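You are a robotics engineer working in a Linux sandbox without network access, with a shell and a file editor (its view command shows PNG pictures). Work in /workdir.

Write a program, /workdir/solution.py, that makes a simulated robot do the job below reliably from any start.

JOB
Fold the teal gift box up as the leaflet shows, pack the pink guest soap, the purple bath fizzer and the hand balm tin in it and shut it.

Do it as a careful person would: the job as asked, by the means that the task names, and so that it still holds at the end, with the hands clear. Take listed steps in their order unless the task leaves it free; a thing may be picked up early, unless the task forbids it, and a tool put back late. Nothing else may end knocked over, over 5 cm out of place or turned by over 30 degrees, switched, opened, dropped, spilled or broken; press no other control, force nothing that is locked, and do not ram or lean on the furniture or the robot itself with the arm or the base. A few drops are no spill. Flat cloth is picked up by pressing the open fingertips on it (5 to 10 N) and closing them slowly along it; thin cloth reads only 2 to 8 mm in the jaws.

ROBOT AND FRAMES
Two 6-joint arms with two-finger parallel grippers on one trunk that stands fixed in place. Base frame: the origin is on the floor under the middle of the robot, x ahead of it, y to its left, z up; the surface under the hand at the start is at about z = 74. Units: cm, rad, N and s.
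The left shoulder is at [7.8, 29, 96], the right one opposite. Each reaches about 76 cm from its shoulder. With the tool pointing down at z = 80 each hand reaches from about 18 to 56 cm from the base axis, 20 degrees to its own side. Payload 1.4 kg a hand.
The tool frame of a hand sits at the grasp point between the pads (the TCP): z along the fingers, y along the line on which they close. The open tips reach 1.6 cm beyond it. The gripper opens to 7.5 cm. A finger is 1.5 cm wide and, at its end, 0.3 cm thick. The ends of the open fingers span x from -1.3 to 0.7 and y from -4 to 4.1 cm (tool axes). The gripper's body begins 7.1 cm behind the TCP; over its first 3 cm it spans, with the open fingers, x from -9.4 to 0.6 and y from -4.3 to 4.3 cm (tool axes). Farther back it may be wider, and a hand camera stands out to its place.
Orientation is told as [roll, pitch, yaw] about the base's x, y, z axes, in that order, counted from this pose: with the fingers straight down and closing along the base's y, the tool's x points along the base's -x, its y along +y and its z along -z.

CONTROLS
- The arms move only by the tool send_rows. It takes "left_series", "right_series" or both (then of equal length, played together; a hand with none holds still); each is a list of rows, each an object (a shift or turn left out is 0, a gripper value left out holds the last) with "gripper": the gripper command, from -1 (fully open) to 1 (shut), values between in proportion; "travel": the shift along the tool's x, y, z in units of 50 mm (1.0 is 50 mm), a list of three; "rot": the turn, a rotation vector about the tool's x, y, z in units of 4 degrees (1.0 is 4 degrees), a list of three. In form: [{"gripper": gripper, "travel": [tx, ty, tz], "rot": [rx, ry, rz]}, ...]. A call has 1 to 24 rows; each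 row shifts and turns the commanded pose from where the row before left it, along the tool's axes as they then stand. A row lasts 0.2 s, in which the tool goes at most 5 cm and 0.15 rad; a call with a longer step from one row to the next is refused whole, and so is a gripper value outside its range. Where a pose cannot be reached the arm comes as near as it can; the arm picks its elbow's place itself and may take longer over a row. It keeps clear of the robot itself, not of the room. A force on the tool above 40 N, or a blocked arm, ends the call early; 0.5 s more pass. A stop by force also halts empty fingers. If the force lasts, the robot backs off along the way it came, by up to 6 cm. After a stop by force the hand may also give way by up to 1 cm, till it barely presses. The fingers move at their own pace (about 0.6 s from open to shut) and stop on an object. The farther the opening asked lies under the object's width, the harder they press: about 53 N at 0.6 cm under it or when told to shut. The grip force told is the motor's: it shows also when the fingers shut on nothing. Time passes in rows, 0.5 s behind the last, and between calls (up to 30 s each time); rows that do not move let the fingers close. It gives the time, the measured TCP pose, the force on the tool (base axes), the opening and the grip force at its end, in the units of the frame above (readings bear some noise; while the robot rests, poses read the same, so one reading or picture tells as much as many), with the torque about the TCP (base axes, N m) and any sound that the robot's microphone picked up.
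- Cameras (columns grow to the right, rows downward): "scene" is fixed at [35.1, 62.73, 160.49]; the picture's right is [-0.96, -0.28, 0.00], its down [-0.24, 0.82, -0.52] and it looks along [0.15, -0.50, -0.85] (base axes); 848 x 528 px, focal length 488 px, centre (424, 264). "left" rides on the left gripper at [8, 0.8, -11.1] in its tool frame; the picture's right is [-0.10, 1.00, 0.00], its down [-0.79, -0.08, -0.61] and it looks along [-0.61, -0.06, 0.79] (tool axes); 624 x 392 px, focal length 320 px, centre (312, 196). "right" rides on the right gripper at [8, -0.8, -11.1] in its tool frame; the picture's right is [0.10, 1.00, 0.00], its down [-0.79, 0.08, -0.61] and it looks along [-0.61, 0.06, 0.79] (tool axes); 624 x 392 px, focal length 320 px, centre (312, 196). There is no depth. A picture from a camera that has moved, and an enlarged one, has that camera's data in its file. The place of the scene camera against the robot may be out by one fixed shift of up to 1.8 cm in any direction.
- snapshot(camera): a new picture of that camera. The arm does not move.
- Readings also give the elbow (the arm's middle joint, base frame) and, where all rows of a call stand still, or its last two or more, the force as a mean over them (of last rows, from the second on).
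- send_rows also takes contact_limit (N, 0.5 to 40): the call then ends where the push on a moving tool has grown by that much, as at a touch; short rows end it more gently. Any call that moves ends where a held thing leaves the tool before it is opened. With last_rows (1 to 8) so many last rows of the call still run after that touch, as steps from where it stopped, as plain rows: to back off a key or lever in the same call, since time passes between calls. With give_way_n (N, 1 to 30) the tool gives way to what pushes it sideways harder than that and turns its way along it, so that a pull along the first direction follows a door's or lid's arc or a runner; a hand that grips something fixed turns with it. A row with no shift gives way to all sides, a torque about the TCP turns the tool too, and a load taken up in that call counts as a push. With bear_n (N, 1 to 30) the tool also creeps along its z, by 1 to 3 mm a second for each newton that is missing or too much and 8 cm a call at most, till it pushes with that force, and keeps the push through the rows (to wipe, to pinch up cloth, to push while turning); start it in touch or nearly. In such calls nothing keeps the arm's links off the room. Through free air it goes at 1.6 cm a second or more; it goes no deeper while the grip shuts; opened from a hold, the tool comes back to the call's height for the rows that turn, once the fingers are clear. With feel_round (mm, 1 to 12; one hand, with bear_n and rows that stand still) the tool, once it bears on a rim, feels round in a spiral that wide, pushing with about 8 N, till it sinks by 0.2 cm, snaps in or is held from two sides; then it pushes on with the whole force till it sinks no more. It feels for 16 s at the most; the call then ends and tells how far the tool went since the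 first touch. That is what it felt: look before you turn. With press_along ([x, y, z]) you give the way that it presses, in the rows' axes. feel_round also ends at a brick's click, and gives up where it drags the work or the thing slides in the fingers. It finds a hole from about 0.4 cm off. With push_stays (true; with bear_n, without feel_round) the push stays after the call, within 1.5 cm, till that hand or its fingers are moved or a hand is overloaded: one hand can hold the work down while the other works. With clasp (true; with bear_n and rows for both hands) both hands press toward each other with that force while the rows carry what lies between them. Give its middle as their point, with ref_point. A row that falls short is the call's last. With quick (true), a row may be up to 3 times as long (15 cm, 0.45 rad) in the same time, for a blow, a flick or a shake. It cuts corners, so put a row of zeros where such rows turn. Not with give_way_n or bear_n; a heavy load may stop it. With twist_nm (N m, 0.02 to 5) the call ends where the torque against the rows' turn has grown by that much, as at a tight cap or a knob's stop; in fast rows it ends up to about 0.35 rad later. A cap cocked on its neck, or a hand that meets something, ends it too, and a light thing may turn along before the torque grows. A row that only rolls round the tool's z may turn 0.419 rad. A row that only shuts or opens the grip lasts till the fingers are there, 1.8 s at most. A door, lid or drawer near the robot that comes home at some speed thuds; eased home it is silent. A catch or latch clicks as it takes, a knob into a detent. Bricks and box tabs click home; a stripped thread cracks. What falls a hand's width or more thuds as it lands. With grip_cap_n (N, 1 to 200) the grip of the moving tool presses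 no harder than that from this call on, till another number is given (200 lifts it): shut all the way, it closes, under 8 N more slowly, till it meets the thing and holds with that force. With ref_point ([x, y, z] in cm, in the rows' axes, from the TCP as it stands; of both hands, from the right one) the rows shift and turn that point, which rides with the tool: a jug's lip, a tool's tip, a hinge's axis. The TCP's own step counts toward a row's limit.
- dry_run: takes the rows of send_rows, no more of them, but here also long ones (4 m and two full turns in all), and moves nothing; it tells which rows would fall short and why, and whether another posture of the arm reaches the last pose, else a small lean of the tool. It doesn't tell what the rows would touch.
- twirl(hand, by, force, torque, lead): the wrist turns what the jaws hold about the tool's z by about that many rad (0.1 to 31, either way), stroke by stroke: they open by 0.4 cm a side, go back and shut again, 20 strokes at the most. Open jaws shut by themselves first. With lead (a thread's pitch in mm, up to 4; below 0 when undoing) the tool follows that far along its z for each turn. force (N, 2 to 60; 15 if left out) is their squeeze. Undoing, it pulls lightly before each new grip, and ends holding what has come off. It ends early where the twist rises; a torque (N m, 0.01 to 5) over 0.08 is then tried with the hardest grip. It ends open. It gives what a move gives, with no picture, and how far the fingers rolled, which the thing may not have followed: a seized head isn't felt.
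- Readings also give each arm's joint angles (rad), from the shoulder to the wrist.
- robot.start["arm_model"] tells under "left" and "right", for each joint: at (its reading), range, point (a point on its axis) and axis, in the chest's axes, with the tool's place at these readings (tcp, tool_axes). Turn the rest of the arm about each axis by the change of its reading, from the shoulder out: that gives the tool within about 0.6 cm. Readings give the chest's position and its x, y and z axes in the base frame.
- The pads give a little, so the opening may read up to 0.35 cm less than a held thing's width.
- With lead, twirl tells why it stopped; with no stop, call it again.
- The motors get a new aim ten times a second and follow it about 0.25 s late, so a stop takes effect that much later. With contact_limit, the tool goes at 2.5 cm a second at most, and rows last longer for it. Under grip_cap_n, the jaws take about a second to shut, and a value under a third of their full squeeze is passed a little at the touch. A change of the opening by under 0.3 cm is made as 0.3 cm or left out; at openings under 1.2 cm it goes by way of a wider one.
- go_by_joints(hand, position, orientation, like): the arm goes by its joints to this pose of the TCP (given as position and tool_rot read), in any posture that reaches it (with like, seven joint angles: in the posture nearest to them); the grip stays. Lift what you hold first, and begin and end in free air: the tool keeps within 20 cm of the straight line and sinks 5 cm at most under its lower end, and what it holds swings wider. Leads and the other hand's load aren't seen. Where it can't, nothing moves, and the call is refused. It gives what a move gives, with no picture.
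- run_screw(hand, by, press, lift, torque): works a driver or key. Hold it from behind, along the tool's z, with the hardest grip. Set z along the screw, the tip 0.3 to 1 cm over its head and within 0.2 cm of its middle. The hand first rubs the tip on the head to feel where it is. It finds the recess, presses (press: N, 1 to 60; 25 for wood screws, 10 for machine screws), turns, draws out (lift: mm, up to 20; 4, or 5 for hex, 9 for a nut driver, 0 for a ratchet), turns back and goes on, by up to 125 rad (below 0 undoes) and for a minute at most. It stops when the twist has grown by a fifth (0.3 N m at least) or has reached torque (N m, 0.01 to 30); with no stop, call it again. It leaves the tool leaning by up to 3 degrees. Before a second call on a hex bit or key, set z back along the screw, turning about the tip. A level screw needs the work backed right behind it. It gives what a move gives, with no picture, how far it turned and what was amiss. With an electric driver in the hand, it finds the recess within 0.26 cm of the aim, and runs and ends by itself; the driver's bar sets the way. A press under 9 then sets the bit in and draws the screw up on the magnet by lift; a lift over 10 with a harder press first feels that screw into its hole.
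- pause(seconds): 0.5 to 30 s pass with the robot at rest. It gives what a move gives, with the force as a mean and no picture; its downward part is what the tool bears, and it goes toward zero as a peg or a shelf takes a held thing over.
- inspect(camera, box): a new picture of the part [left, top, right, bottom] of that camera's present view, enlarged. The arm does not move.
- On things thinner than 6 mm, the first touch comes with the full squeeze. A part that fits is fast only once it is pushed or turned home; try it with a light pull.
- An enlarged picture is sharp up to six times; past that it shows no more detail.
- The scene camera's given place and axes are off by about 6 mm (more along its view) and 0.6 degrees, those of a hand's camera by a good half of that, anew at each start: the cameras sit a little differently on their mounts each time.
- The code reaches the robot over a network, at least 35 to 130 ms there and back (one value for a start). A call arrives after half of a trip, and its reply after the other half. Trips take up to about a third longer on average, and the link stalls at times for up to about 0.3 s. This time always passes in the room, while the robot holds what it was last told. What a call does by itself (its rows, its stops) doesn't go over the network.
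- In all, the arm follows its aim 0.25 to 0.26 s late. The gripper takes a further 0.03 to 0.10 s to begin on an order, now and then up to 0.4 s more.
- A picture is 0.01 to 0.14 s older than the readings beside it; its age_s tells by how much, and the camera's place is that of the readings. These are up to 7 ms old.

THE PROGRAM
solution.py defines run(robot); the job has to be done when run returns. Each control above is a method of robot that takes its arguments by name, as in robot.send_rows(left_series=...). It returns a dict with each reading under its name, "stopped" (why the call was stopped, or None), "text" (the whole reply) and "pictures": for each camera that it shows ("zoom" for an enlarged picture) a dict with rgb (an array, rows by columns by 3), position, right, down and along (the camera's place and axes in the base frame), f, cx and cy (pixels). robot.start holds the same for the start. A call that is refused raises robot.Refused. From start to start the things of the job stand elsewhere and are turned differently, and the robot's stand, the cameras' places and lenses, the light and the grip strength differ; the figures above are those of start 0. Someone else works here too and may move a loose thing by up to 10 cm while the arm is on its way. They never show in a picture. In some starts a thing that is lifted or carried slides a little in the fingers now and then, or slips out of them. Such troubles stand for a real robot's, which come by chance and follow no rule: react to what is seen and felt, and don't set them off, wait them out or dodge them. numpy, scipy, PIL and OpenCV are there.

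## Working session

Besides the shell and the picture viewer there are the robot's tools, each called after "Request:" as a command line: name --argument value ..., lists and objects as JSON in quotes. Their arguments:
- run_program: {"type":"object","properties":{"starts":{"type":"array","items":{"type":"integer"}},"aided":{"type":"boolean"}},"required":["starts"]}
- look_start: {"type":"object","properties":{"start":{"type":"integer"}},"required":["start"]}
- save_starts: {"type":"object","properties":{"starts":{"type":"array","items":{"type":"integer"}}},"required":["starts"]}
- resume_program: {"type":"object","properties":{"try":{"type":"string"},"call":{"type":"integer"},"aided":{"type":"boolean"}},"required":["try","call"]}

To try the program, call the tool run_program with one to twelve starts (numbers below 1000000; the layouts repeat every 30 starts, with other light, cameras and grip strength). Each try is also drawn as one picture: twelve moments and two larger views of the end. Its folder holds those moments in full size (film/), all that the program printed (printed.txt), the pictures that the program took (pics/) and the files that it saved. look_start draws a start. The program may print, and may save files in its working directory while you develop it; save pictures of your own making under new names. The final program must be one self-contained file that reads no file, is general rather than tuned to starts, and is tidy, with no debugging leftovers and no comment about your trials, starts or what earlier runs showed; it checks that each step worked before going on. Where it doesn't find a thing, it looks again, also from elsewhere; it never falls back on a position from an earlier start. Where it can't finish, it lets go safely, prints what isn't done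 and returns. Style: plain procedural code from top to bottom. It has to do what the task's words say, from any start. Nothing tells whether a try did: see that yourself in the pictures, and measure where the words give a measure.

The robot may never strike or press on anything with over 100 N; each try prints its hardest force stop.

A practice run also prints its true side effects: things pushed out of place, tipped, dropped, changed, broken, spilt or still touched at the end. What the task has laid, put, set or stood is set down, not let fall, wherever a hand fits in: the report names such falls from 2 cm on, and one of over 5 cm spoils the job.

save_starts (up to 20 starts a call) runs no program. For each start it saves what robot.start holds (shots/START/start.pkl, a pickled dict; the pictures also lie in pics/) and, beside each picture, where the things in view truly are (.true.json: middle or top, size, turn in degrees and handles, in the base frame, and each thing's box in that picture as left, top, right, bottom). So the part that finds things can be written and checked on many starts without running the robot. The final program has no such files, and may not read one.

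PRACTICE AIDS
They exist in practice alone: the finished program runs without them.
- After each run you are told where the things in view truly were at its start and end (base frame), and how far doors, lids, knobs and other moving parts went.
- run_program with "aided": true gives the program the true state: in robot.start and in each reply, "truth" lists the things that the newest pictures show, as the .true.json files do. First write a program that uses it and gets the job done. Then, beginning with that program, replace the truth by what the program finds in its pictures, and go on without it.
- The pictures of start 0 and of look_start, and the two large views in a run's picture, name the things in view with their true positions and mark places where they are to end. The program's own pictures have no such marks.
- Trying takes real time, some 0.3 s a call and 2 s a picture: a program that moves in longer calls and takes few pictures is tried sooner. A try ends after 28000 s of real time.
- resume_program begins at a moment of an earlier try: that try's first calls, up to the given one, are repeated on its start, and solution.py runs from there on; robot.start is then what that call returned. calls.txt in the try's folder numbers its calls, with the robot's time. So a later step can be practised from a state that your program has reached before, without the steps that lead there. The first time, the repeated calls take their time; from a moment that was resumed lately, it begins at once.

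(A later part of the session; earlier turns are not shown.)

View /workdir/a.png

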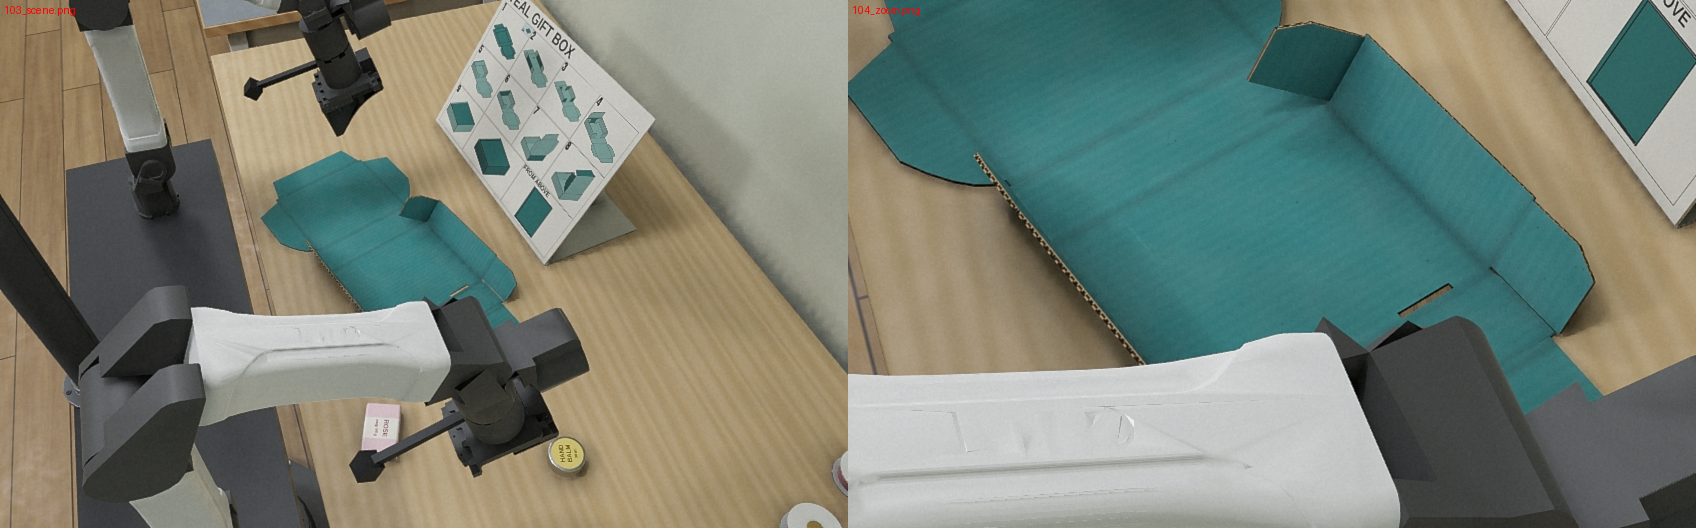

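```bash
cd /workdir; ls; ls runs | tail -5; cat src/a_core.py src/b_model.py
```

```text
a.png
all.png
b.png
build.py
d2.py
d3.py
d4.py
design.py
dev.py
exp.py
exph.py
exph_old.py
kin1.py
kin2.py
kin3.py
lg.sh
mont.py
o1.txt
o2.txt
obs.pkl
obs2.pkl
pics
plat.py
rect.py
rect2.py
runs
shape.py
shots
solution.py
src
start0
stiff.py
t.py
tips.py
024_start18
025_start18
026_start18
027_start18
028_start18
import numpy as np
import cv2
from scipy.spatial.transform import Rotation

TABLE = 74.0
HANDS = ("left", "right")
TIP = np.array([0.0, 0.0, 1.6])           # middle of the shut fingertips, tool frame
UP = np.array([0.0, 0.0, 1.0])


# ---------------------------------------------------------------- geometry

def unit(v):
    v = np.asarray(v, float)
    return v / np.linalg.norm(v)


def cross(a, b):
    return np.array([a[1] * b[2] - a[2] * b[1], a[2] * b[0] - a[0] * b[2], a[0] * b[1] - a[1] * b[0]])


def turn(vec):
    """Rotation matrix of a rotation vector (rad)."""
    return cv2.Rodrigues(np.asarray(vec, float))[0]


def turn_vec(rot):
    return Rotation.from_matrix(rot).as_rotvec()


def pose(rot=None, at=(0, 0, 0)):
    T = np.eye(4)
    if rot is not None:
        T[:3, :3] = rot
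    T[:3, 3] = at
    return T


def inv(T):
    return pose(T[:3, :3].T, -T[:3, :3].T @ T[:3, 3])


def apply(T, points):
    return np.asarray(points, float) @ T[:3, :3].T + T[:3, 3]


def about(point, vec):
    """Pose that turns by a rotation vector about an axis through a point."""
    rot = turn(vec)
    return pose(rot, point - rot @ point)


def flat_pose(x, y, yaw_deg):
    return pose(turn(UP * np.radians(yaw_deg)), (x, y, TABLE))


def yaw_of(T):
    return np.degrees(np.arctan2(T[1, 0], T[0, 0]))


def wrap(deg):
    return (deg + 180.0) % 360.0 - 180.0


def blend(A, B, t):
    rot = A[:3, :3] @ turn(t * turn_vec(A[:3, :3].T @ B[:3, :3]))
    return pose(rot, A[:3, 3] + t * (B[:3, 3] - A[:3, 3]))


def heading(deg):
    return np.array([np.cos(np.radians(deg)), np.sin(np.radians(deg)), 0.0])


def aim(face, lean=0.0, toward=0.0):
    """Tool axes: fingers down and camera on the side `face` (degrees about z), then the
    fingers swung by `lean` degrees toward the direction `toward`."""
    x = heading(face)
    rot = np.stack([x, cross(-UP, x), -UP], axis=1)
    return turn(cross(heading(toward), UP) * np.radians(lean)) @ rot


def tool_at(point, rot, on_tool=TIP):
    """Tool pose that brings the point `on_tool` to `point`."""
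    return pose(rot, np.asarray(point, float) - rot @ on_tool)


# ---------------------------------------------------------------- arms

def make_arm(start, hand):
    model = start["arm_model"][hand]
    used = [0, 1, 3, 4, 5, 6]
    chest = pose(np.array(start["chest axes"]).T, start["chest position"])
    u, _, vt = np.linalg.svd(np.array(model["tool_axes"]).T)
    return {"at": np.array(model["at"])[used], "range": np.array(model["range"])[used],
            "point": apply(chest, np.array(model["point"])[used]),
            "axis": np.array([unit(chest[:3, :3] @ model["axis"][i]) for i in used]),
            "tool": chest @ pose(u @ vt, model["tcp"])}


def forward(arm, q):
    """Tool pose, and a point and the direction of each joint's axis."""
    T = np.eye(4)
    points, axes = [], []
    for p, a, d in zip(arm["point"], arm["axis"], q - arm["at"]):
        points.append(T[:3, :3] @ p + T[:3, 3])
        axes.append(T[:3, :3] @ a)
        T = T @ about(p, a * d)
    return T @ arm["tool"], np.array(points), np.array(axes)


def solve_joints(arm, goal, q):
    """Joint angles nearest to a tool pose, and by how much (cm) they miss it."""
    q = np.array(q, float)
    for _ in range(40):
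        T, points, axes = forward(arm, q)
        err = np.r_[goal[:3, 3] - T[:3, 3], 15 * turn_vec(goal[:3, :3] @ T[:3, :3].T)]
        miss = np.linalg.norm(err)
        if miss < 0.02:
            break
        J = np.vstack([np.cross(axes, T[:3, 3] - points).T, 15 * axes.T])
        step = np.linalg.solve(J.T @ J + 0.5 * np.eye(6), J.T @ err)
        step *= min(1.0, 0.4 / np.abs(step).max())
        moved = np.clip(q + step, arm["range"][:, 0] + 0.03, arm["range"][:, 1] - 0.03)
        if np.abs(moved - q).max() < 2e-4:
            break
        q = moved
    return q, miss


def read_pose(reply, hand):
    rot = Rotation.from_euler("xyz", reply[hand + "_tool_rot"]).as_matrix()
    return pose(rot @ np.diag([-1.0, 1.0, -1.0]), reply[hand + "_position"])


def read_joints(reply, hand):
    return np.array(reply[hand + "_joint angles"])[[0, 1, 3, 4, 5, 6]]


# ---------------------------------------------------------------- the blank

THICK = 0.26


def mirrored(outline):
    return [(-u, v) for u, v in reversed(outline)]


def both_halves(half):
    return half + mirrored(half)


def make_panels():
    """Each panel of the flat blank: parent, a point of its crease, the crease's direction, outline.
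    Box frame: origin under the middle of the floor, u across, v toward the lid, z up."""
    panels = {"floor": (None, (0, 0), (1, 0, 0), both_halves([(9.65, -8.15), (9.65, 8.15)])),
              "front": ("floor", (0, -8.15), (-1, 0, 0), both_halves([(9.75, -13.45), (9.7, -8.15)])),
              "top": ("front", (0, -13.45), (-1, 0, 0), both_halves([(9.3, -14.2), (9.3, -13.45)])),
              "inner": ("top", (0, -14.2), (-1, 0, 0),
                        both_halves([(3.4, -19.3), (3.8, -19.62), (6.8, -19.62), (7.2, -19.3),
                                     (9.0, -19.3), (9.3, -14.2)])),
              "back": ("floor", (0, 8.15), (1, 0, 0), both_halves([(9.6, 8.15), (9.6, 13.45)])),
              "lid": ("back", (0, 13.45), (1, 0, 0), both_halves([(9.2, 13.45), (9.2, 28.8)])),
              "flap": ("lid", (0, 28.8), (1, 0, 0), both_halves([(8.65, 28.8), (7.5, 33.25)]))}
    for s, sign in (("+", 1), ("-", -1)):
        for name, parent, at, axis, outline in (
                ("side", "floor", (9.65, 0), (0, -sign, 0), [(9.65, -7.9), (14.9, -7.9), (14.9, 7.9), (9.65, 7.9)]),
                ("front ear", "side" + s, (0, -7.9), (-1, 0, 0),
                 [(9.9, -7.9), (9.9, -13.85), (13.65, -13.85), (14.7, -11.8), (14.7, -7.9)]),
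                ("back ear", "side" + s, (0, 7.9), (1, 0, 0),
                 [(14.7, 7.9), (14.7, 11.8), (13.65, 13.85), (9.9, 13.85), (9.9, 7.9)]),
                ("wing", "lid", (9.2, 0), (0, -sign, 0),
                 [(9.2, 14.1), (9.9, 14.2), (10.75, 14.65), (11.7, 15.6), (12.75, 17.25), (13.6, 19.0),
                  (13.6, 26.3), (9.2, 28.2)])):
            panels[name + s] = (parent, (sign * at[0], at[1]), axis, outline if sign > 0 else mirrored(outline))
    return {name: {"parent": parent, "crease": np.array([*at, THICK / 2]), "axis": np.array(axis, float),
                   "outline": np.array(outline)} for name, (parent, at, axis, outline) in panels.items()}


PANELS = make_panels()
SLOTS = [np.array([(a, -7.85), (a, -7.35), (b, -7.35), (b, -7.85)]) for a, b in ((3.55, 7.15), (-7.15, -3.55))]


def panel_poses(folds):
    """Pose of each panel in the box frame, for the creases' angles (degrees)."""
    poses = {"floor": np.eye(4)}
    for name, panel in PANELS.items():
        if panel["parent"]:
            poses[name] = poses[panel["parent"]] @ about(panel["crease"], panel["axis"] * np.radians(folds.get(name, 0)))
    return poses


def inside(points, outline):
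    """Which 2-D points lie in a polygon."""
    a, b = outline, np.roll(outline, -1, axis=0)
    x, y = points[:, :1], points[:, 1:2]
    slope = (b[:, 0] - a[:, 0]) / (b[:, 1] - a[:, 1] + 1e-12)
    return (((a[:, 1] > y) != (b[:, 1] > y)) & (x < a[:, 0] + slope * (y - a[:, 1]))).sum(1) % 2 == 1


def make_rim(spacing=0.6):
    """Points along all panels' outlines: panel index, place, outward normal, and whether it is a crease."""
    index, places, normals = [], [], []
    loops = [(i, p["outline"]) for i, p in enumerate(PANELS.values())] + [(0, slot) for slot in SLOTS]
    for i, outline in loops:
        for a, b in zip(outline, np.roll(outline, -1, axis=0)):
            count = int(round(np.linalg.norm(b - a) / spacing))
            for t in (np.arange(count) + 0.5) / max(count, 1):
                index.append(i)
                places.append([*(a + t * (b - a)), THICK / 2])
                normals.append(unit([b[1] - a[1], a[0] - b[0], 0]))
    index, places, normals = np.array(index), np.array(places), np.array(normals)
    beyond = (places + 0.05 * normals)[:, :2]
    crease = np.any([inside(beyond, p["outline"]) & (index != i) for i, p in enumerate(PANELS.values())], axis=0)
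    return {"panel": index, "at": places, "out": normals, "crease": crease}


RIM = make_rim()
```

```bash
cd /workdir; cat src/c_vis.py src/d_move.py; cat build.py lg.sh
```

```text
# ---------------------------------------------------------------- pictures

def camera_pose(picture):
    u, _, vt = np.linalg.svd(np.stack([picture["right"], picture["down"], picture["along"]], axis=1))
    return pose(u @ vt, picture["position"])


def pixels(picture, points):
    """Pixel places of points given in the camera's frame."""
    depth = np.maximum(points[..., 2:], 0.5)
    return points[..., :2] / depth * picture["f"] + (picture["cx"] - 0.5, picture["cy"] - 0.5)


def sample(image, places):
    flat = places.reshape(-1, places.shape[-2], 2).astype(np.float32)
    values = cv2.remap(image, flat[..., 0], flat[..., 1], cv2.INTER_LINEAR, borderMode=cv2.BORDER_REPLICATE)
    return values.reshape(places.shape[:-1] + image.shape[2:])


def tealness(picture):
    rgb = cv2.GaussianBlur(picture["rgb"].astype(np.float32), (0, 0), 0.8) + 6
    return np.log(rgb[..., 1] / rgb[..., 0])


def covered(poses, eye, points, short_of=None):
    """Which rays from the eye through the points meet a panel (at least `short_of` cm before the point)."""
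    hit = np.zeros(len(points), bool)
    for name, T in poses.items():
        back = inv(T)
        e, p = apply(back, eye), apply(back, points)
        t = (THICK / 2 - e[2]) / (p[:, 2] - e[2] + 1e-9)
        ok = (t > 0) & ~hit
        if short_of is not None:
            ok &= (1 - t) * np.linalg.norm(p - e, axis=1) > short_of
        at = (e + t[ok, None] * (p[ok] - e))[:, :2]
        within = inside(at, PANELS[name]["outline"])
        if name == "floor":
            within &= ~(inside(at, SLOTS[0]) | inside(at, SLOTS[1]))
        hit[ok] |= within
    return hit


def fit_flat(picture, view, level, reaches=(24, 12, 6, 3, 3)):
    """view: box frame -> camera frame"""
    teal = tealness(picture)
    h, w = teal.shape
    poses = panel_poses({})
    use = ~RIM["crease"]
    at0, out = RIM["at"][use], RIM["out"][use]
    for reach in reaches:
        eye = inv(view)[:3, 3]
        at = at0 + np.where(((eye - at0) * out).sum(1) > 0, -1, 1)[:, None] * UP * THICK / 2
        P = apply(view, at)
        uv = pixels(picture, P)
        tang = pixels(picture, apply(view, at + 0.1 * np.cross(UP, out))) - uv
        n = np.stack([tang[:, 1], -tang[:, 0]], 1)
        n /= np.linalg.norm(n, axis=1)[:, None]
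        n *= np.sign(((pixels(picture, apply(view, at + 0.1 * out)) - uv) * n).sum(1))[:, None]
        ok = (P[:, 2] > 3) & (uv > 3).all(1) & (uv < (w - 4, h - 4)).all(1)
        ok &= ~covered(poses, eye, at0 + 0.4 * out)
        P, uv, n = P[ok], uv[ok], n[ok]
        steps = np.arange(-reach - 3, reach + 3.1, 0.5)
        prof = sample(teal, uv[:, None] + n[:, None] * steps[:, None])
        inner, outer = prof[:, :-12], prof[:, 12:]
        good = (inner > level[0]) & (outer < level[1])
        drop = (prof[:, 4:-8] - prof[:, 8:-4]) * good
        drop = drop * (1 - 0.3 * np.abs(steps[6:-6]) / reach)
        k = drop.argmax(1)
        found = drop.max(1) > 0.15
        d = steps[6:-6][k]
        P, n, d = P[found], n[found], d[found]
        g = np.c_[n, -(n * P[:, :2]).sum(1) / P[:, 2]] * (picture["f"] / P[:, 2:])
        J = np.c_[g, np.cross(P, g)]
        x = np.zeros(6)
        for scale in (reach, reach / 2, reach / 4, max(reach / 6, 0.7)):
            wt = 1 / (1 + ((J @ x - d) / scale) ** 2) ** 2
            x = np.linalg.solve(J.T @ (J * wt[:, None]) + np.diag([1, 1, 1, 400, 400, 400]) * 0.5, J.T @ (wt * d))
        view = pose(turn(x[3:]), x[:3]) @ view
    res = J @ x - d
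    return view, (np.abs(res) < 1.2).sum(), ok.sum(), np.median(np.abs(res))


# ---------------------------------------------------------------- moving

STIFFNESS = np.array([80.0, 80, 80, 10, 10, 10])          # of the joints' control, N m per rad
FLEX = np.radians([0.15, 0.05, 0.02, 0.6, 0.55, 0.4])      # beyond the motors, rad per N m
FRICTION = np.array([0.4, 0.7, 0.7, 0.06, 0.06, 0.06])    # N m
NO_PUSH = np.zeros(3)


def connect(robot):
    start = robot.start
    rig = {"robot": robot, "reply": start,
           "arm": {h: make_arm(start, h) for h in HANDS},
           "command": {h: read_pose(start, h) for h in HANDS},
           "width": {h: start[h + "_grip_width"] for h in HANDS},
           "dq": {h: np.zeros(6) for h in HANDS}, "aim": {}, "tip": {h: TIP for h in HANDS}}
    return rig


def motor_torque(rig, hand):
    q = read_joints(rig["reply"], hand)
    return STIFFNESS * (solve_joints(rig["arm"][hand], rig["command"][hand], q)[0] - q)


def joints(rig, hand):
    """The true joint angles."""
    return read_joints(rig["reply"], hand) + rig["dq"][hand] - FLEX * motor_torque(rig, hand)


def actual(rig, hand):
    arm, reply = rig["arm"][hand], rig["reply"]
    return forward(arm, joints(rig, hand))[0] @ inv(forward(arm, read_joints(reply, hand))[0]) @ read_pose(reply, hand)


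def levers(arm, q, tip):
    """Joint torques (N m) per newton at the fingertips."""
    T, points, axes = forward(arm, q)
    return np.cross(axes, apply(T, tip) - points) / 100


def felt(rig, hand):
    """The force that the fingertips exert, from how far the joints lag behind their command."""
    lever = levers(rig["arm"][hand], read_joints(rig["reply"], hand), rig["tip"][hand])
    return np.linalg.lstsq(lever / FRICTION[:, None], motor_torque(rig, hand) / FRICTION, rcond=None)[0]


def aimed(rig, hand):
    return rig["aim"].get(hand) or (actual(rig, hand), NO_PUSH, rig["width"][hand])


def command_for(rig, hand, q, push):
    """The pose to command so that the arm stands at the true joint angles q and exerts the force `push`."""
    arm = rig["arm"][hand]
    return forward(arm, q - rig["dq"][hand] + levers(arm, q, rig["tip"][hand]) @ push * (1 / STIFFNESS + FLEX))[0]


def rows_between(A, B, step=4.9, twist=0.145):
    d = inv(A) @ B
    return max(1, int(np.ceil(max(np.linalg.norm(d[:3, 3]) / step, np.linalg.norm(turn_vec(d[:3, :3])) / twist) - 1e-6)))


def send(rig, commands, **options):
    """Plays equally long lists of (commanded pose, opening) for one or both hands."""
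    rows = {h: [] for h in commands}
    for goals in zip(*commands.values()):
        count = max(rows_between(rig["command"][h], goal) for h, (goal, _) in zip(commands, goals))
        for hand, (goal, width) in zip(commands, goals):
            first = rig["command"][hand]
            for t in (np.arange(count) + 1) / count:
                step = inv(rig["command"][hand]) @ blend(first, goal, t)
                rig["command"][hand], rig["width"][hand] = blend(first, goal, t), width
                rows[hand].append({"travel": (step[:3, 3] / 5).tolist(), "gripper": float(np.clip(1 - width / 3.75, -1, 1)),
                                   "rot": (np.degrees(turn_vec(step[:3, :3])) / 4).tolist()})
    for first in range(0, len(rows[hand]), 24):
        rig["reply"] = rig["robot"].send_rows(**{h + "_series": r[first:first + 24] for h, r in rows.items()}, **options)
        if rig["reply"]["stopped"] or "short" in rig["reply"]["text"]:
            log("  STOP", rig["reply"]["time_s"], rig["reply"]["stopped"], [l[:200] for l in rig["reply"]["text"].split("\n") if "short" in l])
            for hand in commands:
                rig["command"][hand] = read_pose(rig["reply"], hand)
                rig["aim"].pop(hand, None)
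            return False
    return True


def glide(rig, paths, step=2.5, **options):
    """Moves through waypoints (tool pose, force to exert, opening or None), `step` cm a row."""
    commands = {h: [] for h in paths}
    last = {h: aimed(rig, h) for h in paths}
    q = {h: joints(rig, h) for h in paths}
    for k in range(max(len(p) for p in paths.values())):
        goals = {h: p[min(k, len(p) - 1)] for h, p in paths.items()}
        goals = {h: (T, push, last[h][2] if width is None else width) for h, (T, push, width) in goals.items()}
        count = max(max(rows_between(last[h][0], goals[h][0], step, min(0.13, 0.08 * step + 0.03)),
                        int(np.ceil(np.linalg.norm(goals[h][1] - last[h][1]) / (4 * step)))) for h in paths)
        for h in paths:
            (A, push_a, width_a), (B, push_b, width_b) = last[h], goals[h]
            for t in (np.arange(count) + 1) / count:
                q[h], miss = solve_joints(rig["arm"][h], blend(A, B, t), q[h])
                if miss > 0.3 and t == 1: log("  MISS", h, round(miss, 1), q[h])
                commands[h].append((command_for(rig, h, q[h], push_a + t * (push_b - push_a)), width_a + t * (width_b - width_a)))
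        last = goals
    rig["aim"].update(last)
    return send(rig, commands, **options)
import sys
parts=[open(f'/workdir/src/{f}.py').read() for f in ['a_core','b_model','c_vis','d_move']]
parts+=[open(f).read() for f in sys.argv[1:]]
open('/workdir/solution.py','w').write(''.join(parts))
#!/bin/bash
d=$(ls -d /workdir/runs/* | tail -1); sed -E 's/ +/ /g; s/\[ /[/g; s/ \]/]/g' $d/log.txt
```

```bash
cd /workdir; cat exph.py; echo ------; cat exp.py; echo -----; cat design.py; echo ----; cat dev.py
```

```text
import pickle
np.set_printoptions(precision=2,suppress=True,linewidth=200)
LOG=open('log.txt','w')
def log(*a): print(*a,file=LOG,flush=True)
SHORT={'left side':'side-','right side':'side+','left front ear':'fe-','right front ear':'fe+','left back ear':'be-','right back ear':'be+','front wall':'front','wall top':'top','inner wall':'inner','back wall':'back','lid':'lid','left lid wing':'wing-','right lid wing':'wing+','lid flap':'flap'}
class Count:
    def __init__(s,robot,n=0): s.r=robot; s.n=n; s.start=robot.start; s.Refused=robot.Refused; s.truth={}; s.note(robot.start)
    def note(s,r):
        for t in r.get('truth',[]): s.truth[t['name']]=t
        for l in r.get('text','').split('\n'):
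            if any(w in l.lower() for w in ('click','thud','sound','heard','crack')): log('  SOUND',l[:200])
    def __getattr__(s,k):
        f=getattr(s.r,k)
        def g(**kw):
            s.n+=1; r=f(**kw); s.note(r); return r
        return g
def save(rig,name):
    pickle.dump(({k:v for k,v in rig.items() if k!='robot'},rig['robot'].n,rig['robot'].truth),open(f'cp_{name}.pkl','wb')); log('CP',name,'call',rig['robot'].n,'t',rig['reply']['time_s'])
def restore(robot,run,name):
    rig,n,truth=pickle.load(open(f'/workdir/runs/{run}/cp_{name}.pkl','rb')); rig['robot']=Count(robot,n); rig['robot'].truth={**truth,**rig['robot'].truth}; rig['reply']=robot.start if 'left_position' in robot.start else rig['reply']
    return rig
def angs(rig): return {SHORT[t['name'][14:]]:t['now'] for t in rig['robot'].truth.values() if 'now' in t}
def ang(rig,n): return angs(rig)[n]
def boxnow(rig,off=(-.77,.31)):
    b=rig['robot'].truth['teal gift box']; return flat_pose(b['centre'][0]+off[0]*.96-off[1]*.29,b['centre'][1]+off[0]*.29+off[1]*.96,b['yaw'])
def st(rig,B,tag='',hands=HANDS):
    r=rig['reply']; s=f"{r['time_s']:.0f} {tag}"
    for h in hands:
        s+=f" {h[0].upper()}{apply(inv(B)@actual(rig,h),rig['tip'][h])} F{np.round(B[:3,:3].T@felt(rig,h),1)}"
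    b=rig['robot'].truth['teal gift box']; D=inv(B)@boxnow(rig)
    s+=f" box{D[:2,3].round(1)} {yaw_of(D):.0f} t{b['tilt']}"
    A=angs(rig); old=rig.get('old',{})
    s+=' '+' '.join(f"{k}={v:.1f}" for k,v in A.items() if abs(v-old.get(k,0))>.25); rig['old']={k:(v if abs(v-old.get(k,0))>.25 else old.get(k,0)) for k,v in A.items()}
    log(s)
def zoom(rig,P,half=60):
    sc=rig['scene']; uv=pixels(sc,apply(inv(camera_pose(sc)),np.array([P])))[0]
    rig['robot'].inspect(camera='scene',box=[int(uv[0]-half*1.6),int(uv[1]-half),int(uv[0]+half*1.6),int(uv[1]+half)])
def begin18(robot):
    rig=connect(robot); rig['robot']=Count(robot); rig['scene']=robot.start['pictures']['scene']
    rig['dq']={'left':np.radians([-0.76,1.26,-0.39,2.69,1.25,7.1]),'right':np.radians([0.09,-0.29,1.57,-0.81,-1.15,-5.56])}
    return rig,flat_pose(41.6,11.6,16.8)@pose(None,(-.77,.31,0))
def swing(R,lean,toward): return turn(cross(heading(toward),UP)*np.radians(lean))@R
def lowtip(R,y=0): return np.array([-.55*np.sign(R[2,0]),y,1.6])
def W(B,p,R,F=(0,0,0),tip=TIP,w=None): return (B@tool_at(p,R,tip),B[:3,:3]@np.array(F,float),w)
def P(T,w=None): return (T,NO_PUSH,w)
def tipnow(rig,B,h): return apply(inv(B)@actual(rig,h),rig['tip'][h])
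def best_joints(arm,T,q0):
    best=None
    for roll in (q0[5],-1.4,0,1.4):
        q,miss=solve_joints(arm,T,np.r_[q0[:5],roll])
        if best is None or miss<best[1]-.05: best=(q,miss)
        if miss<.05: break
    return best
def transit(rig,goals,z=11):
    paths={}
    for h,(T,_,w) in goals.items():
        arm=rig['arm'][h]; A=actual(rig,h); A1=A.copy(); A1[2,3]=max(A[2,3],TABLE+z+1.6); T1=T.copy(); T1[2,3]=max(T[2,3],TABLE+z+1.6)
        qa=solve_joints(arm,A1,joints(rig,h))[0]; qb=best_joints(arm,T1,qa)[0]
        paths[h]=[P(A),P(forward(arm,qa)[0])]+[P(forward(arm,qa+t*(qb-qa))[0],w) for t in (.25,.5,.75,1)]+[P(T)]
    glide(rig,paths,3.5)
def away(rig,h):
    s=1 if h=='left' else -1
    transit(rig,{h:P(tool_at((36,s*30,92),aim(180,15,0)))})
def hold(rig,B,h,at,R,n=20,z=.3,zt=11):
    tip=rig['tip'][h]=lowtip(R)
    transit(rig,{h:W(B,(*at,z+1.5),R,tip=tip,w=0)},zt)
    glide(rig,{h:[W(B,(*at,z),R,tip=tip),W(B,(*at,z),R,(0,0,-n),tip)]},.8); st(rig,B,'press',[h])
def lift(rig,B,h,name,c,out,L,R,w=7.5,push=8,pre=1,lift_n=1.0,r=4.1,w1=2.5):
    o=heading(out); c=np.array([*c,.13]); s=np.sign(R[:,1]@o)
    tip=rig['tip'][h]=lowtip(R,w/2*s)
    V=lambda p,F=(0,0,0),w=w: W(B,p,R,F,lowtip(R,w/2*s),w)
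    transit(rig,{h:V(c+o*(L+1.8)+UP*1.5)})
    for k in range(pre+1):
        glide(rig,{h:[V(c+o*(L+1.8)+UP*.7),V(c+o*(L+1.8)-UP*.4),V(c+o*(L+1.8)-UP*.4,(0,0,-3))]},1)
        z0=tipnow(rig,B,h)[2]; st(rig,B,f'land el{joints(rig,h)[2]:.2f}',[h])
        p=c+o*(L-1.2); p[2]=z0
        glide(rig,{h:[V(tipnow(rig,B,h),-2.5*UP-2*o),V(p,-2.5*UP-2.5*o)]},.8); p=tipnow(rig,B,h); st(rig,B,'slide',[h])
        glide(rig,{h:[V(p,-push*o-2*UP)]},.8); p=tipnow(rig,B,h); cc=p-o*L; st(rig,B,'in',[h])
        def way(a):
            t=np.radians(a); d=o*np.cos(t)+UP*np.sin(t); n=UP*np.cos(t)-o*np.sin(t); k=np.clip((a-35)/45,0,1)
            return V(cc+d*(L+k*(r-L)),n*lift_n*min(1.3+a*.31,5.5-k*2)-d*push*np.clip((60-a)/40,0,1),w+k*(w1-w))
        if k<pre:
            glide(rig,{h:[way(3)]},.4); st(rig,B,'pre',[h])
            glide(rig,{h:[V(tipnow(rig,B,h)+o)]},.4); st(rig,B,'off',[h])
    for aa in ((5,10),(15,20),(30,35),(50,60,70,80)):
        glide(rig,{h:[way(a) for a in aa]},.5)
        if aa[-1]==80: rig['tip'][h]=lowtip(R,w1/2*s)
        st(rig,B,f'up{aa[-1]}',[h])
    return cc+UP*.13
def arc(rig,B,h,c,o,w,r,R,a0,a1,f0,f1,step=1.0):
    path=[]
    for a in np.linspace(a0,a1,int(abs(a1-a0)/12)+2)[1:]:
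        t=np.radians(a); d=o*np.cos(t)+w*np.sin(t); n=w*np.cos(t)-o*np.sin(t)
        path.append(W(B,c+d*r-n*.13,R,n*(f0+(f1-f0)*(a-a0)/(a1-a0)),rig['tip'][h]))
    glide(rig,{h:path},step)
    p=tipnow(rig,B,h)-c
    st(rig,B,f'arc{a1} at{np.degrees(np.arctan2(p@w,p@o))%360:.0f} r{np.hypot(p@w,p@o):.1f}',[h])
def overbend(rig,B,h,c,out,R,top):
    o=heading(out)
    arc(rig,B,h,c,o,UP,4.1,R,80,top,3.5,3.5)
    arc(rig,B,h,c,o,UP,4.1,R,top,top-75,3.5,0)
def ear(rig,B,h,s,e,R,tops,r=3.8,z=3.2,f=.8):
    rig['tip'][h]=TIP
    c=np.array([s*9.65,e*7.9,z]); o=np.array([0,e,0.]); w=np.array([-s,0,0.])
    at=lambda a,F=0: W(B,c+r*(o*np.cos(np.radians(a))+w*np.sin(np.radians(a))),R,F*(w*np.cos(np.radians(a))-o*np.sin(np.radians(a))),w=0)
    transit(rig,{h:at(-50)},9); a=-50
    for top in tops:
        glide(rig,{h:[at(x,f*(x>0)) for x in np.linspace(a,top,8)]},1.2)
        p=tipnow(rig,B,h)-c; st(rig,B,f'ear{top} at{np.degrees(np.arctan2(p@w,p@o)):.0f} r{np.hypot(p@w,p@o):.1f}',[h]); a=top-75
        glide(rig,{h:[at(x) for x in np.linspace(top,a,5)]},1.2); st(rig,B,'  rest',[])
def catch(rig,B,h,edge,out,R,w,push):
    o=heading(out); e=np.array([*edge,.13]); s=np.sign(R[:,1]@o)
    tip=rig['tip'][h]=lowtip(R,w/2*s)
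    V=lambda p,F=(0,0,0): W(B,p,R,F,tip,w)
    transit(rig,{h:V(e+o*1.8+UP*1.5)},8)
    glide(rig,{h:[V(e+o*1.8-UP*.3),V(e+o*1.8-UP*.3,(0,0,-3))]},1)
    p=tipnow(rig,B,h); q=e-o*1.2; q[2]=p[2]
    glide(rig,{h:[V(p,-2.5*UP-2*o),V(q,-2.5*UP-2.5*o)]},.8); p=tipnow(rig,B,h); st(rig,B,'slide',[h])
    glide(rig,{h:[V(p,-push*o-1.5*UP)]},.8); st(rig,B,'in',[h])
    return tipnow(rig,B,h)
def tilt(rig,B,h,edge,out,R,top=25,L=24.55,push=4.5,w=7.5):
    o=heading(out); cc=catch(rig,B,h,edge,out,R,w,push)-o*L
    def way(a,f):
        t=np.radians(a); d=o*np.cos(t)+UP*np.sin(t); n=UP*np.cos(t)-o*np.sin(t)
        return W(B,cc+d*L,R,n*f-d*push,rig['tip'][h])
    glide(rig,{h:[way(1,.5),way(5,.8),way(15,1.2),way(top,1.2)]},1); st(rig,B,'tilt',[h])
    glide(rig,{h:[way(15,.6),way(4,0)]},1.5); st(rig,B,'down',[h])
    glide(rig,{h:[W(B,tipnow(rig,B,h)+o*1.5,R,tip=rig['tip'][h])]},1); st(rig,B,'off',[h])
def fold(rig,B,h,c,out,L,R,w=4,push=5,lift_n=1.,r=4.1,w1=2.5,a0=0):
    o=heading(out); s=np.sign(R[:,1]@o); cc=catch(rig,B,h,np.array(c)+o[:2]*L,out,R,w,push)-o*L
    def way(a):
        t=np.radians(a); d=o*np.cos(t)+UP*np.sin(t); n=UP*np.cos(t)-o*np.sin(t); k=np.clip((a-35)/45,0,1); ww=w+k*(w1-w)
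        return W(B,cc+d*(L+k*(r-L)),R,n*lift_n*min(.3+a*.25,4.5-k*1)-d*push*np.clip((60-a)/40,0,1),lowtip(R,ww/2*s),ww)
    for aa in ((5,10,15,20),(30,35),(50,60,70,80)):
        glide(rig,{h:[way(a) for a in aa]},.6)
        if aa[-1]==80: rig['tip'][h]=lowtip(R,w1/2*s)
        st(rig,B,f'up{aa[-1]}',[h])
    return cc+UP*.13
LONG={'fe-':'front ear-','fe+':'front ear+','be-':'back ear-','be+':'back ear+'}
def folds(rig): return {LONG.get(k,k):v for k,v in angs(rig).items()}
def ear(rig,B,h,s,e,R,tops,r=3.8,up=3.4,f=.8,back=90):
    rig['tip'][h]=TIP; sg='+-'[s<0]; name=('front' if e<0 else 'back')+' ear'+sg; F0=folds(rig)
    def at(a,F=0):
        T=panel_poses({**F0,name:a})[name]
        return W(B,apply(T,[s*(9.65+up),e*(7.9+r),-.5]),R,F*T[:3,2],w=0)
    transit(rig,{h:at(-30)},9); a=-30
    for top in tops:
        glide(rig,{h:[at(x,f*(x>0)) for x in np.linspace(a,top,int(abs(top-a)/20)+2)]},1.2)
        st(rig,B,f'ear{top} want{apply(inv(B)@at(top)[0],TIP)}',[h]); a=top-back
        glide(rig,{h:[at(x) for x in np.linspace(top,a,5)]},1.5); st(rig,B,'  rest',[])
------

def run(robot):
    rig=restore(robot,'027_start18','sides'); B=boxnow(rig)
    away(rig,'left'); away(rig,'right')
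    hold(rig,B,'left',(1,10.5),aim(90,30,270),8)
    ear(rig,B,'right',-1,-1,aim(235,20,55),(60,100,135,160,175))
    ear(rig,B,'right',1,-1,aim(205,30,25),(150,),back=110)
    transit(rig,{'right':W(B,(0,-14,12),aim(235,20,55))})
    away(rig,'left')
    hold(rig,B,'right',(1,-11),aim(250,30,70),8)
    ear(rig,B,'left',1,1,aim(125,20,305),(150,),back=110)
    ear(rig,B,'left',-1,1,swing(aim(90,20,270),8,180),(150,),back=110)
    save(rig,'ears')
    away(rig,'left'); away(rig,'right')
    rig['robot'].snapshot(camera='scene'); zoom(rig,apply(B,(0,0,2)),90); st(rig,B,'end',[])
-----
from dev import *
from scipy.spatial import cKDTree
START=pickle.load(open('shots/0/start.pkl','rb'))
ARM={h:make_arm(START,h) for h in HANDS}
Q0={h:read_joints(START,h) for h in HANDS}
def hand_cloud(w):
    pts=[]
    for z in np.arange(1.6,-7.2,-0.6):
        xlo=np.interp(-z,[-1.6,3.2,4.5,5.5,8],[-0.5,-5,-8,-9.4,-9.4])
        t=np.interp(-z,[-1.6,1.5,5.6,7],[0.2,0.7,2.4,4.3])
        for x in np.linspace(xlo,0.6,max(2,int((0.6-xlo)/0.8))):
            for s in (1,-1):
                pts.append((x,s*min(4.5,max(t,w/2+min(t,0.9))),z)); pts.append((x,s*w/2,z))
    for z in (-7.1,-8.6,-10.1):
        for x in np.linspace(-9.4,0.6,9):
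            for y in np.linspace(-4.3,4.3,7): pts.append((x,y,z))
    for z in np.arange(-10,-24,-1.5):
        for a in np.arange(0,6.28,0.5): pts.append((-4.4+3.3*np.cos(a),3.3*np.sin(a),z))
    for x in (6.5,8,9.7):
        for y in (-2.1,0,2.1):
            for z in (-10.3,-12,-13.8): pts.append((x,y,z))
    for x in np.arange(0,7,1.2):
        for y in (-1.5,1.5): pts.append((x,y,-13.5))
    return np.array(pts)
CL={}
def cloud(h,T,w):
    if w not in CL: CL[w]=hand_cloud(w)
    return apply(T,CL[w])
def ik(h,T):
    q,miss=solve_joints(ARM[h],T,Q0[h])
    if miss>0.05:
        az=np.arctan2(T[1,3]-ARM[h]['point'][0][1],T[0,3]-6)
        for roll in (-1.5,0,1.5):
            q1=Q0[h].copy(); q1[5]=roll
            q2,m2=solve_joints(ARM[h],T,q1)
            if m2<miss: q,miss=q2,m2
    r=ARM[h]['range']; marg=np.minimum(q-r[:,0],r[:,1]-q)
    return q,miss,marg
def stretch(h,q):
    _,p,a=forward(ARM[h],q)
    return np.linalg.norm(np.cross(p[3]-p[1],a[1]))
def report(h,T,tag=''):
    q,miss,marg=ik(h,T)
    return f"{tag} {h[0]} miss{miss:.1f} marg{marg.min():.2f}(j{marg.argmin()}) str{stretch(h,q):.1f} q{q}"
def gap(Tl,wl,Tr,wr):
    return cKDTree(cloud('left',Tl,wl)).query(cloud('right',Tr,wr))[0].min()
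def box_cloud(B,folds,names=None):
    pts=[]
    for n,T in panel_poses(folds).items():
        if names and n not in names: continue
        o=PANELS[n]['outline']; lo,hi=o.min(0),o.max(0)
        g=np.array([(a,b) for a in np.arange(lo[0]+.01,hi[0],.5) for b in np.arange(lo[1]+.01,hi[1],.5)])
        g=g[inside(g,o)]; pts.append(apply(B@T,np.c_[g,np.full(len(g),.13)]))
    return np.vstack(pts)
if 0:
    for h in HANDS:
        print(ARM[h]['range'].T); T,p,a=forward(ARM[h],Q0[h]); print(Q0[h]); print(apply(inv(T),p)); print(p)
    print(np.linalg.norm(np.cross(p[2]-p[1],a[1])),np.linalg.norm(np.cross(p[3]-p[2],a[1])))
    for y in (0,4,8):
        for f in (180,200,270):
            print(report('right',tool_at((40,y,74.3),aim(f)),f'hold {y} {f}'))
    for x,y in ((55.7,10),(55.7,15),(53.7,15),(24.3,12),(22,12)):
        s=1 if x>40 else -1
        for f,l2 in ((90,0),(90,20),(90,35),(270,0),(270,20)):
            R=turn(np.array([-1.,0,0])*np.radians(l2))@aim(f,8,180 if s>0 else 0)
            tip=np.array([0,2*np.sign(R[0,1]*s),1.6])
            T=tool_at((x,y,74),R,tip); c=cloud('left',T,4)
            print(report('left',T,f'side {x},{y} f{f} l{l2}'),'minx',c[:,0].min().round(1))
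def swing(R,lean,toward): return turn(cross(heading(toward),UP)*np.radians(lean))@R
def lowtip(R,y=0): return np.array([-.55*np.sign(R[2,0]),y,1.6])
STIFF=np.array([80.0,80,80,10,10,10])
def commanded(h,T,tip,F,dq=0):
    q=ik(h,T)[0]; _,p,a=forward(ARM[h],q); J=np.cross(a,apply(T,tip)-p)/100
    return forward(ARM[h],q-dq+J@F/STIFF)[0]
def compl(h,T,tip):
    q=ik(h,T)[0]; _,p,a=forward(ARM[h],q); J=np.cross(a,apply(T,tip)-p)/100
    return 100*J.T@(J/STIFF[:,None])
def check(B,folds,hands,skip=()):
    """hands: {h:(p,R,tip,w,F)} in the box frame"""
    s=''; C={}; A={}
    bc=box_cloud(B,folds); bc=bc[bc[:,2]>TABLE+.6]; tree=cKDTree(bc) if len(bc) else None
    for h,(p,R,tip,w,F) in hands.items():
        T=B@tool_at(p,R,tip); q,miss,marg=ik(h,T); marg[2]=9
        C[h]=(commanded(h,T,tip,B[:3,:3]@np.array(F,float)),w); A[h]=(T,w)
        c=cloud(h,T,w); far=np.linalg.norm(c-apply(T,tip),axis=1)>2.5
        low=c[(c[:,2]<90)&(c[:,2]>78)]
        s+=f"{h[0]}:el{q[2]:.1f} m{marg.min():.1f}j{marg.argmin()} x{low[:,0].min():.0f} z{c[far,2].min()-74:.1f} b{tree.query(c[far])[0].min() if tree else 9:.1f}{' MISS' if miss>.1 else ''} "
    if len(hands)==2: s+=f"gap{gap(*C['left'],*C['right']):.1f}/{gap(*A['left'],*A['right']):.1f}"
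    return s
def holder(p,R,n=20): return ((*p,.3),R,lowtip(R),0,(0,0,-n))
def folder(c,out,L,R,a,w,F,r=None):
    o=heading(out); t=np.radians(a); d=o*np.cos(t)+UP*np.sin(t); n=UP*np.cos(t)-o*np.sin(t)
    return (np.array([*c,.13])+d*(r or L),R,lowtip(R,w/2*np.sign(R[:,1]@o)),w,n*F[0]-d*F[1])
----
import json,glob,pickle,numpy as np,cv2
from PIL import Image
for _f in ['a_core','b_model','c_vis']:
    exec(compile(open(f'/workdir/src/{_f}.py').read(),_f,'exec'))
np.set_printoptions(precision=2,suppress=True,linewidth=170)
def load(f):
    p=json.load(open(f[:-4]+'.json')); p={k:(np.array(v) if isinstance(v,list) else v) for k,v in p.items()}; p['rgb']=np.array(Image.open(f).convert('RGB')); return p
def true_box(things):
    T={t['name']:t for t in things}; b=T['teal gift box']
    # refine by pivots
    return flat_pose(b['centre'][0],b['centre'][1],b['yaw'])
def start_truth(s):
    th=[]
    for c in ['scene','left','right']: th+=json.load(open(f'/workdir/shots/{s}/pics/000_{c}.true.json'))['things']
    return th
def draw(p,view,folds={},col=(255,0,0),im=None):
    im=p['rgb'].copy() if im is None else im
    for n,T in panel_poses(folds).items():
        o=PANELS[n]['outline']; P=apply(view@T,np.c_[o,np.full(len(o),THICK/2)])
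        if (P[:,2]<1).any(): continue
        cv2.polylines(im,[(pixels(p,P)*16).astype(np.int32)],True,col,1,cv2.LINE_AA,4)
    return im
```

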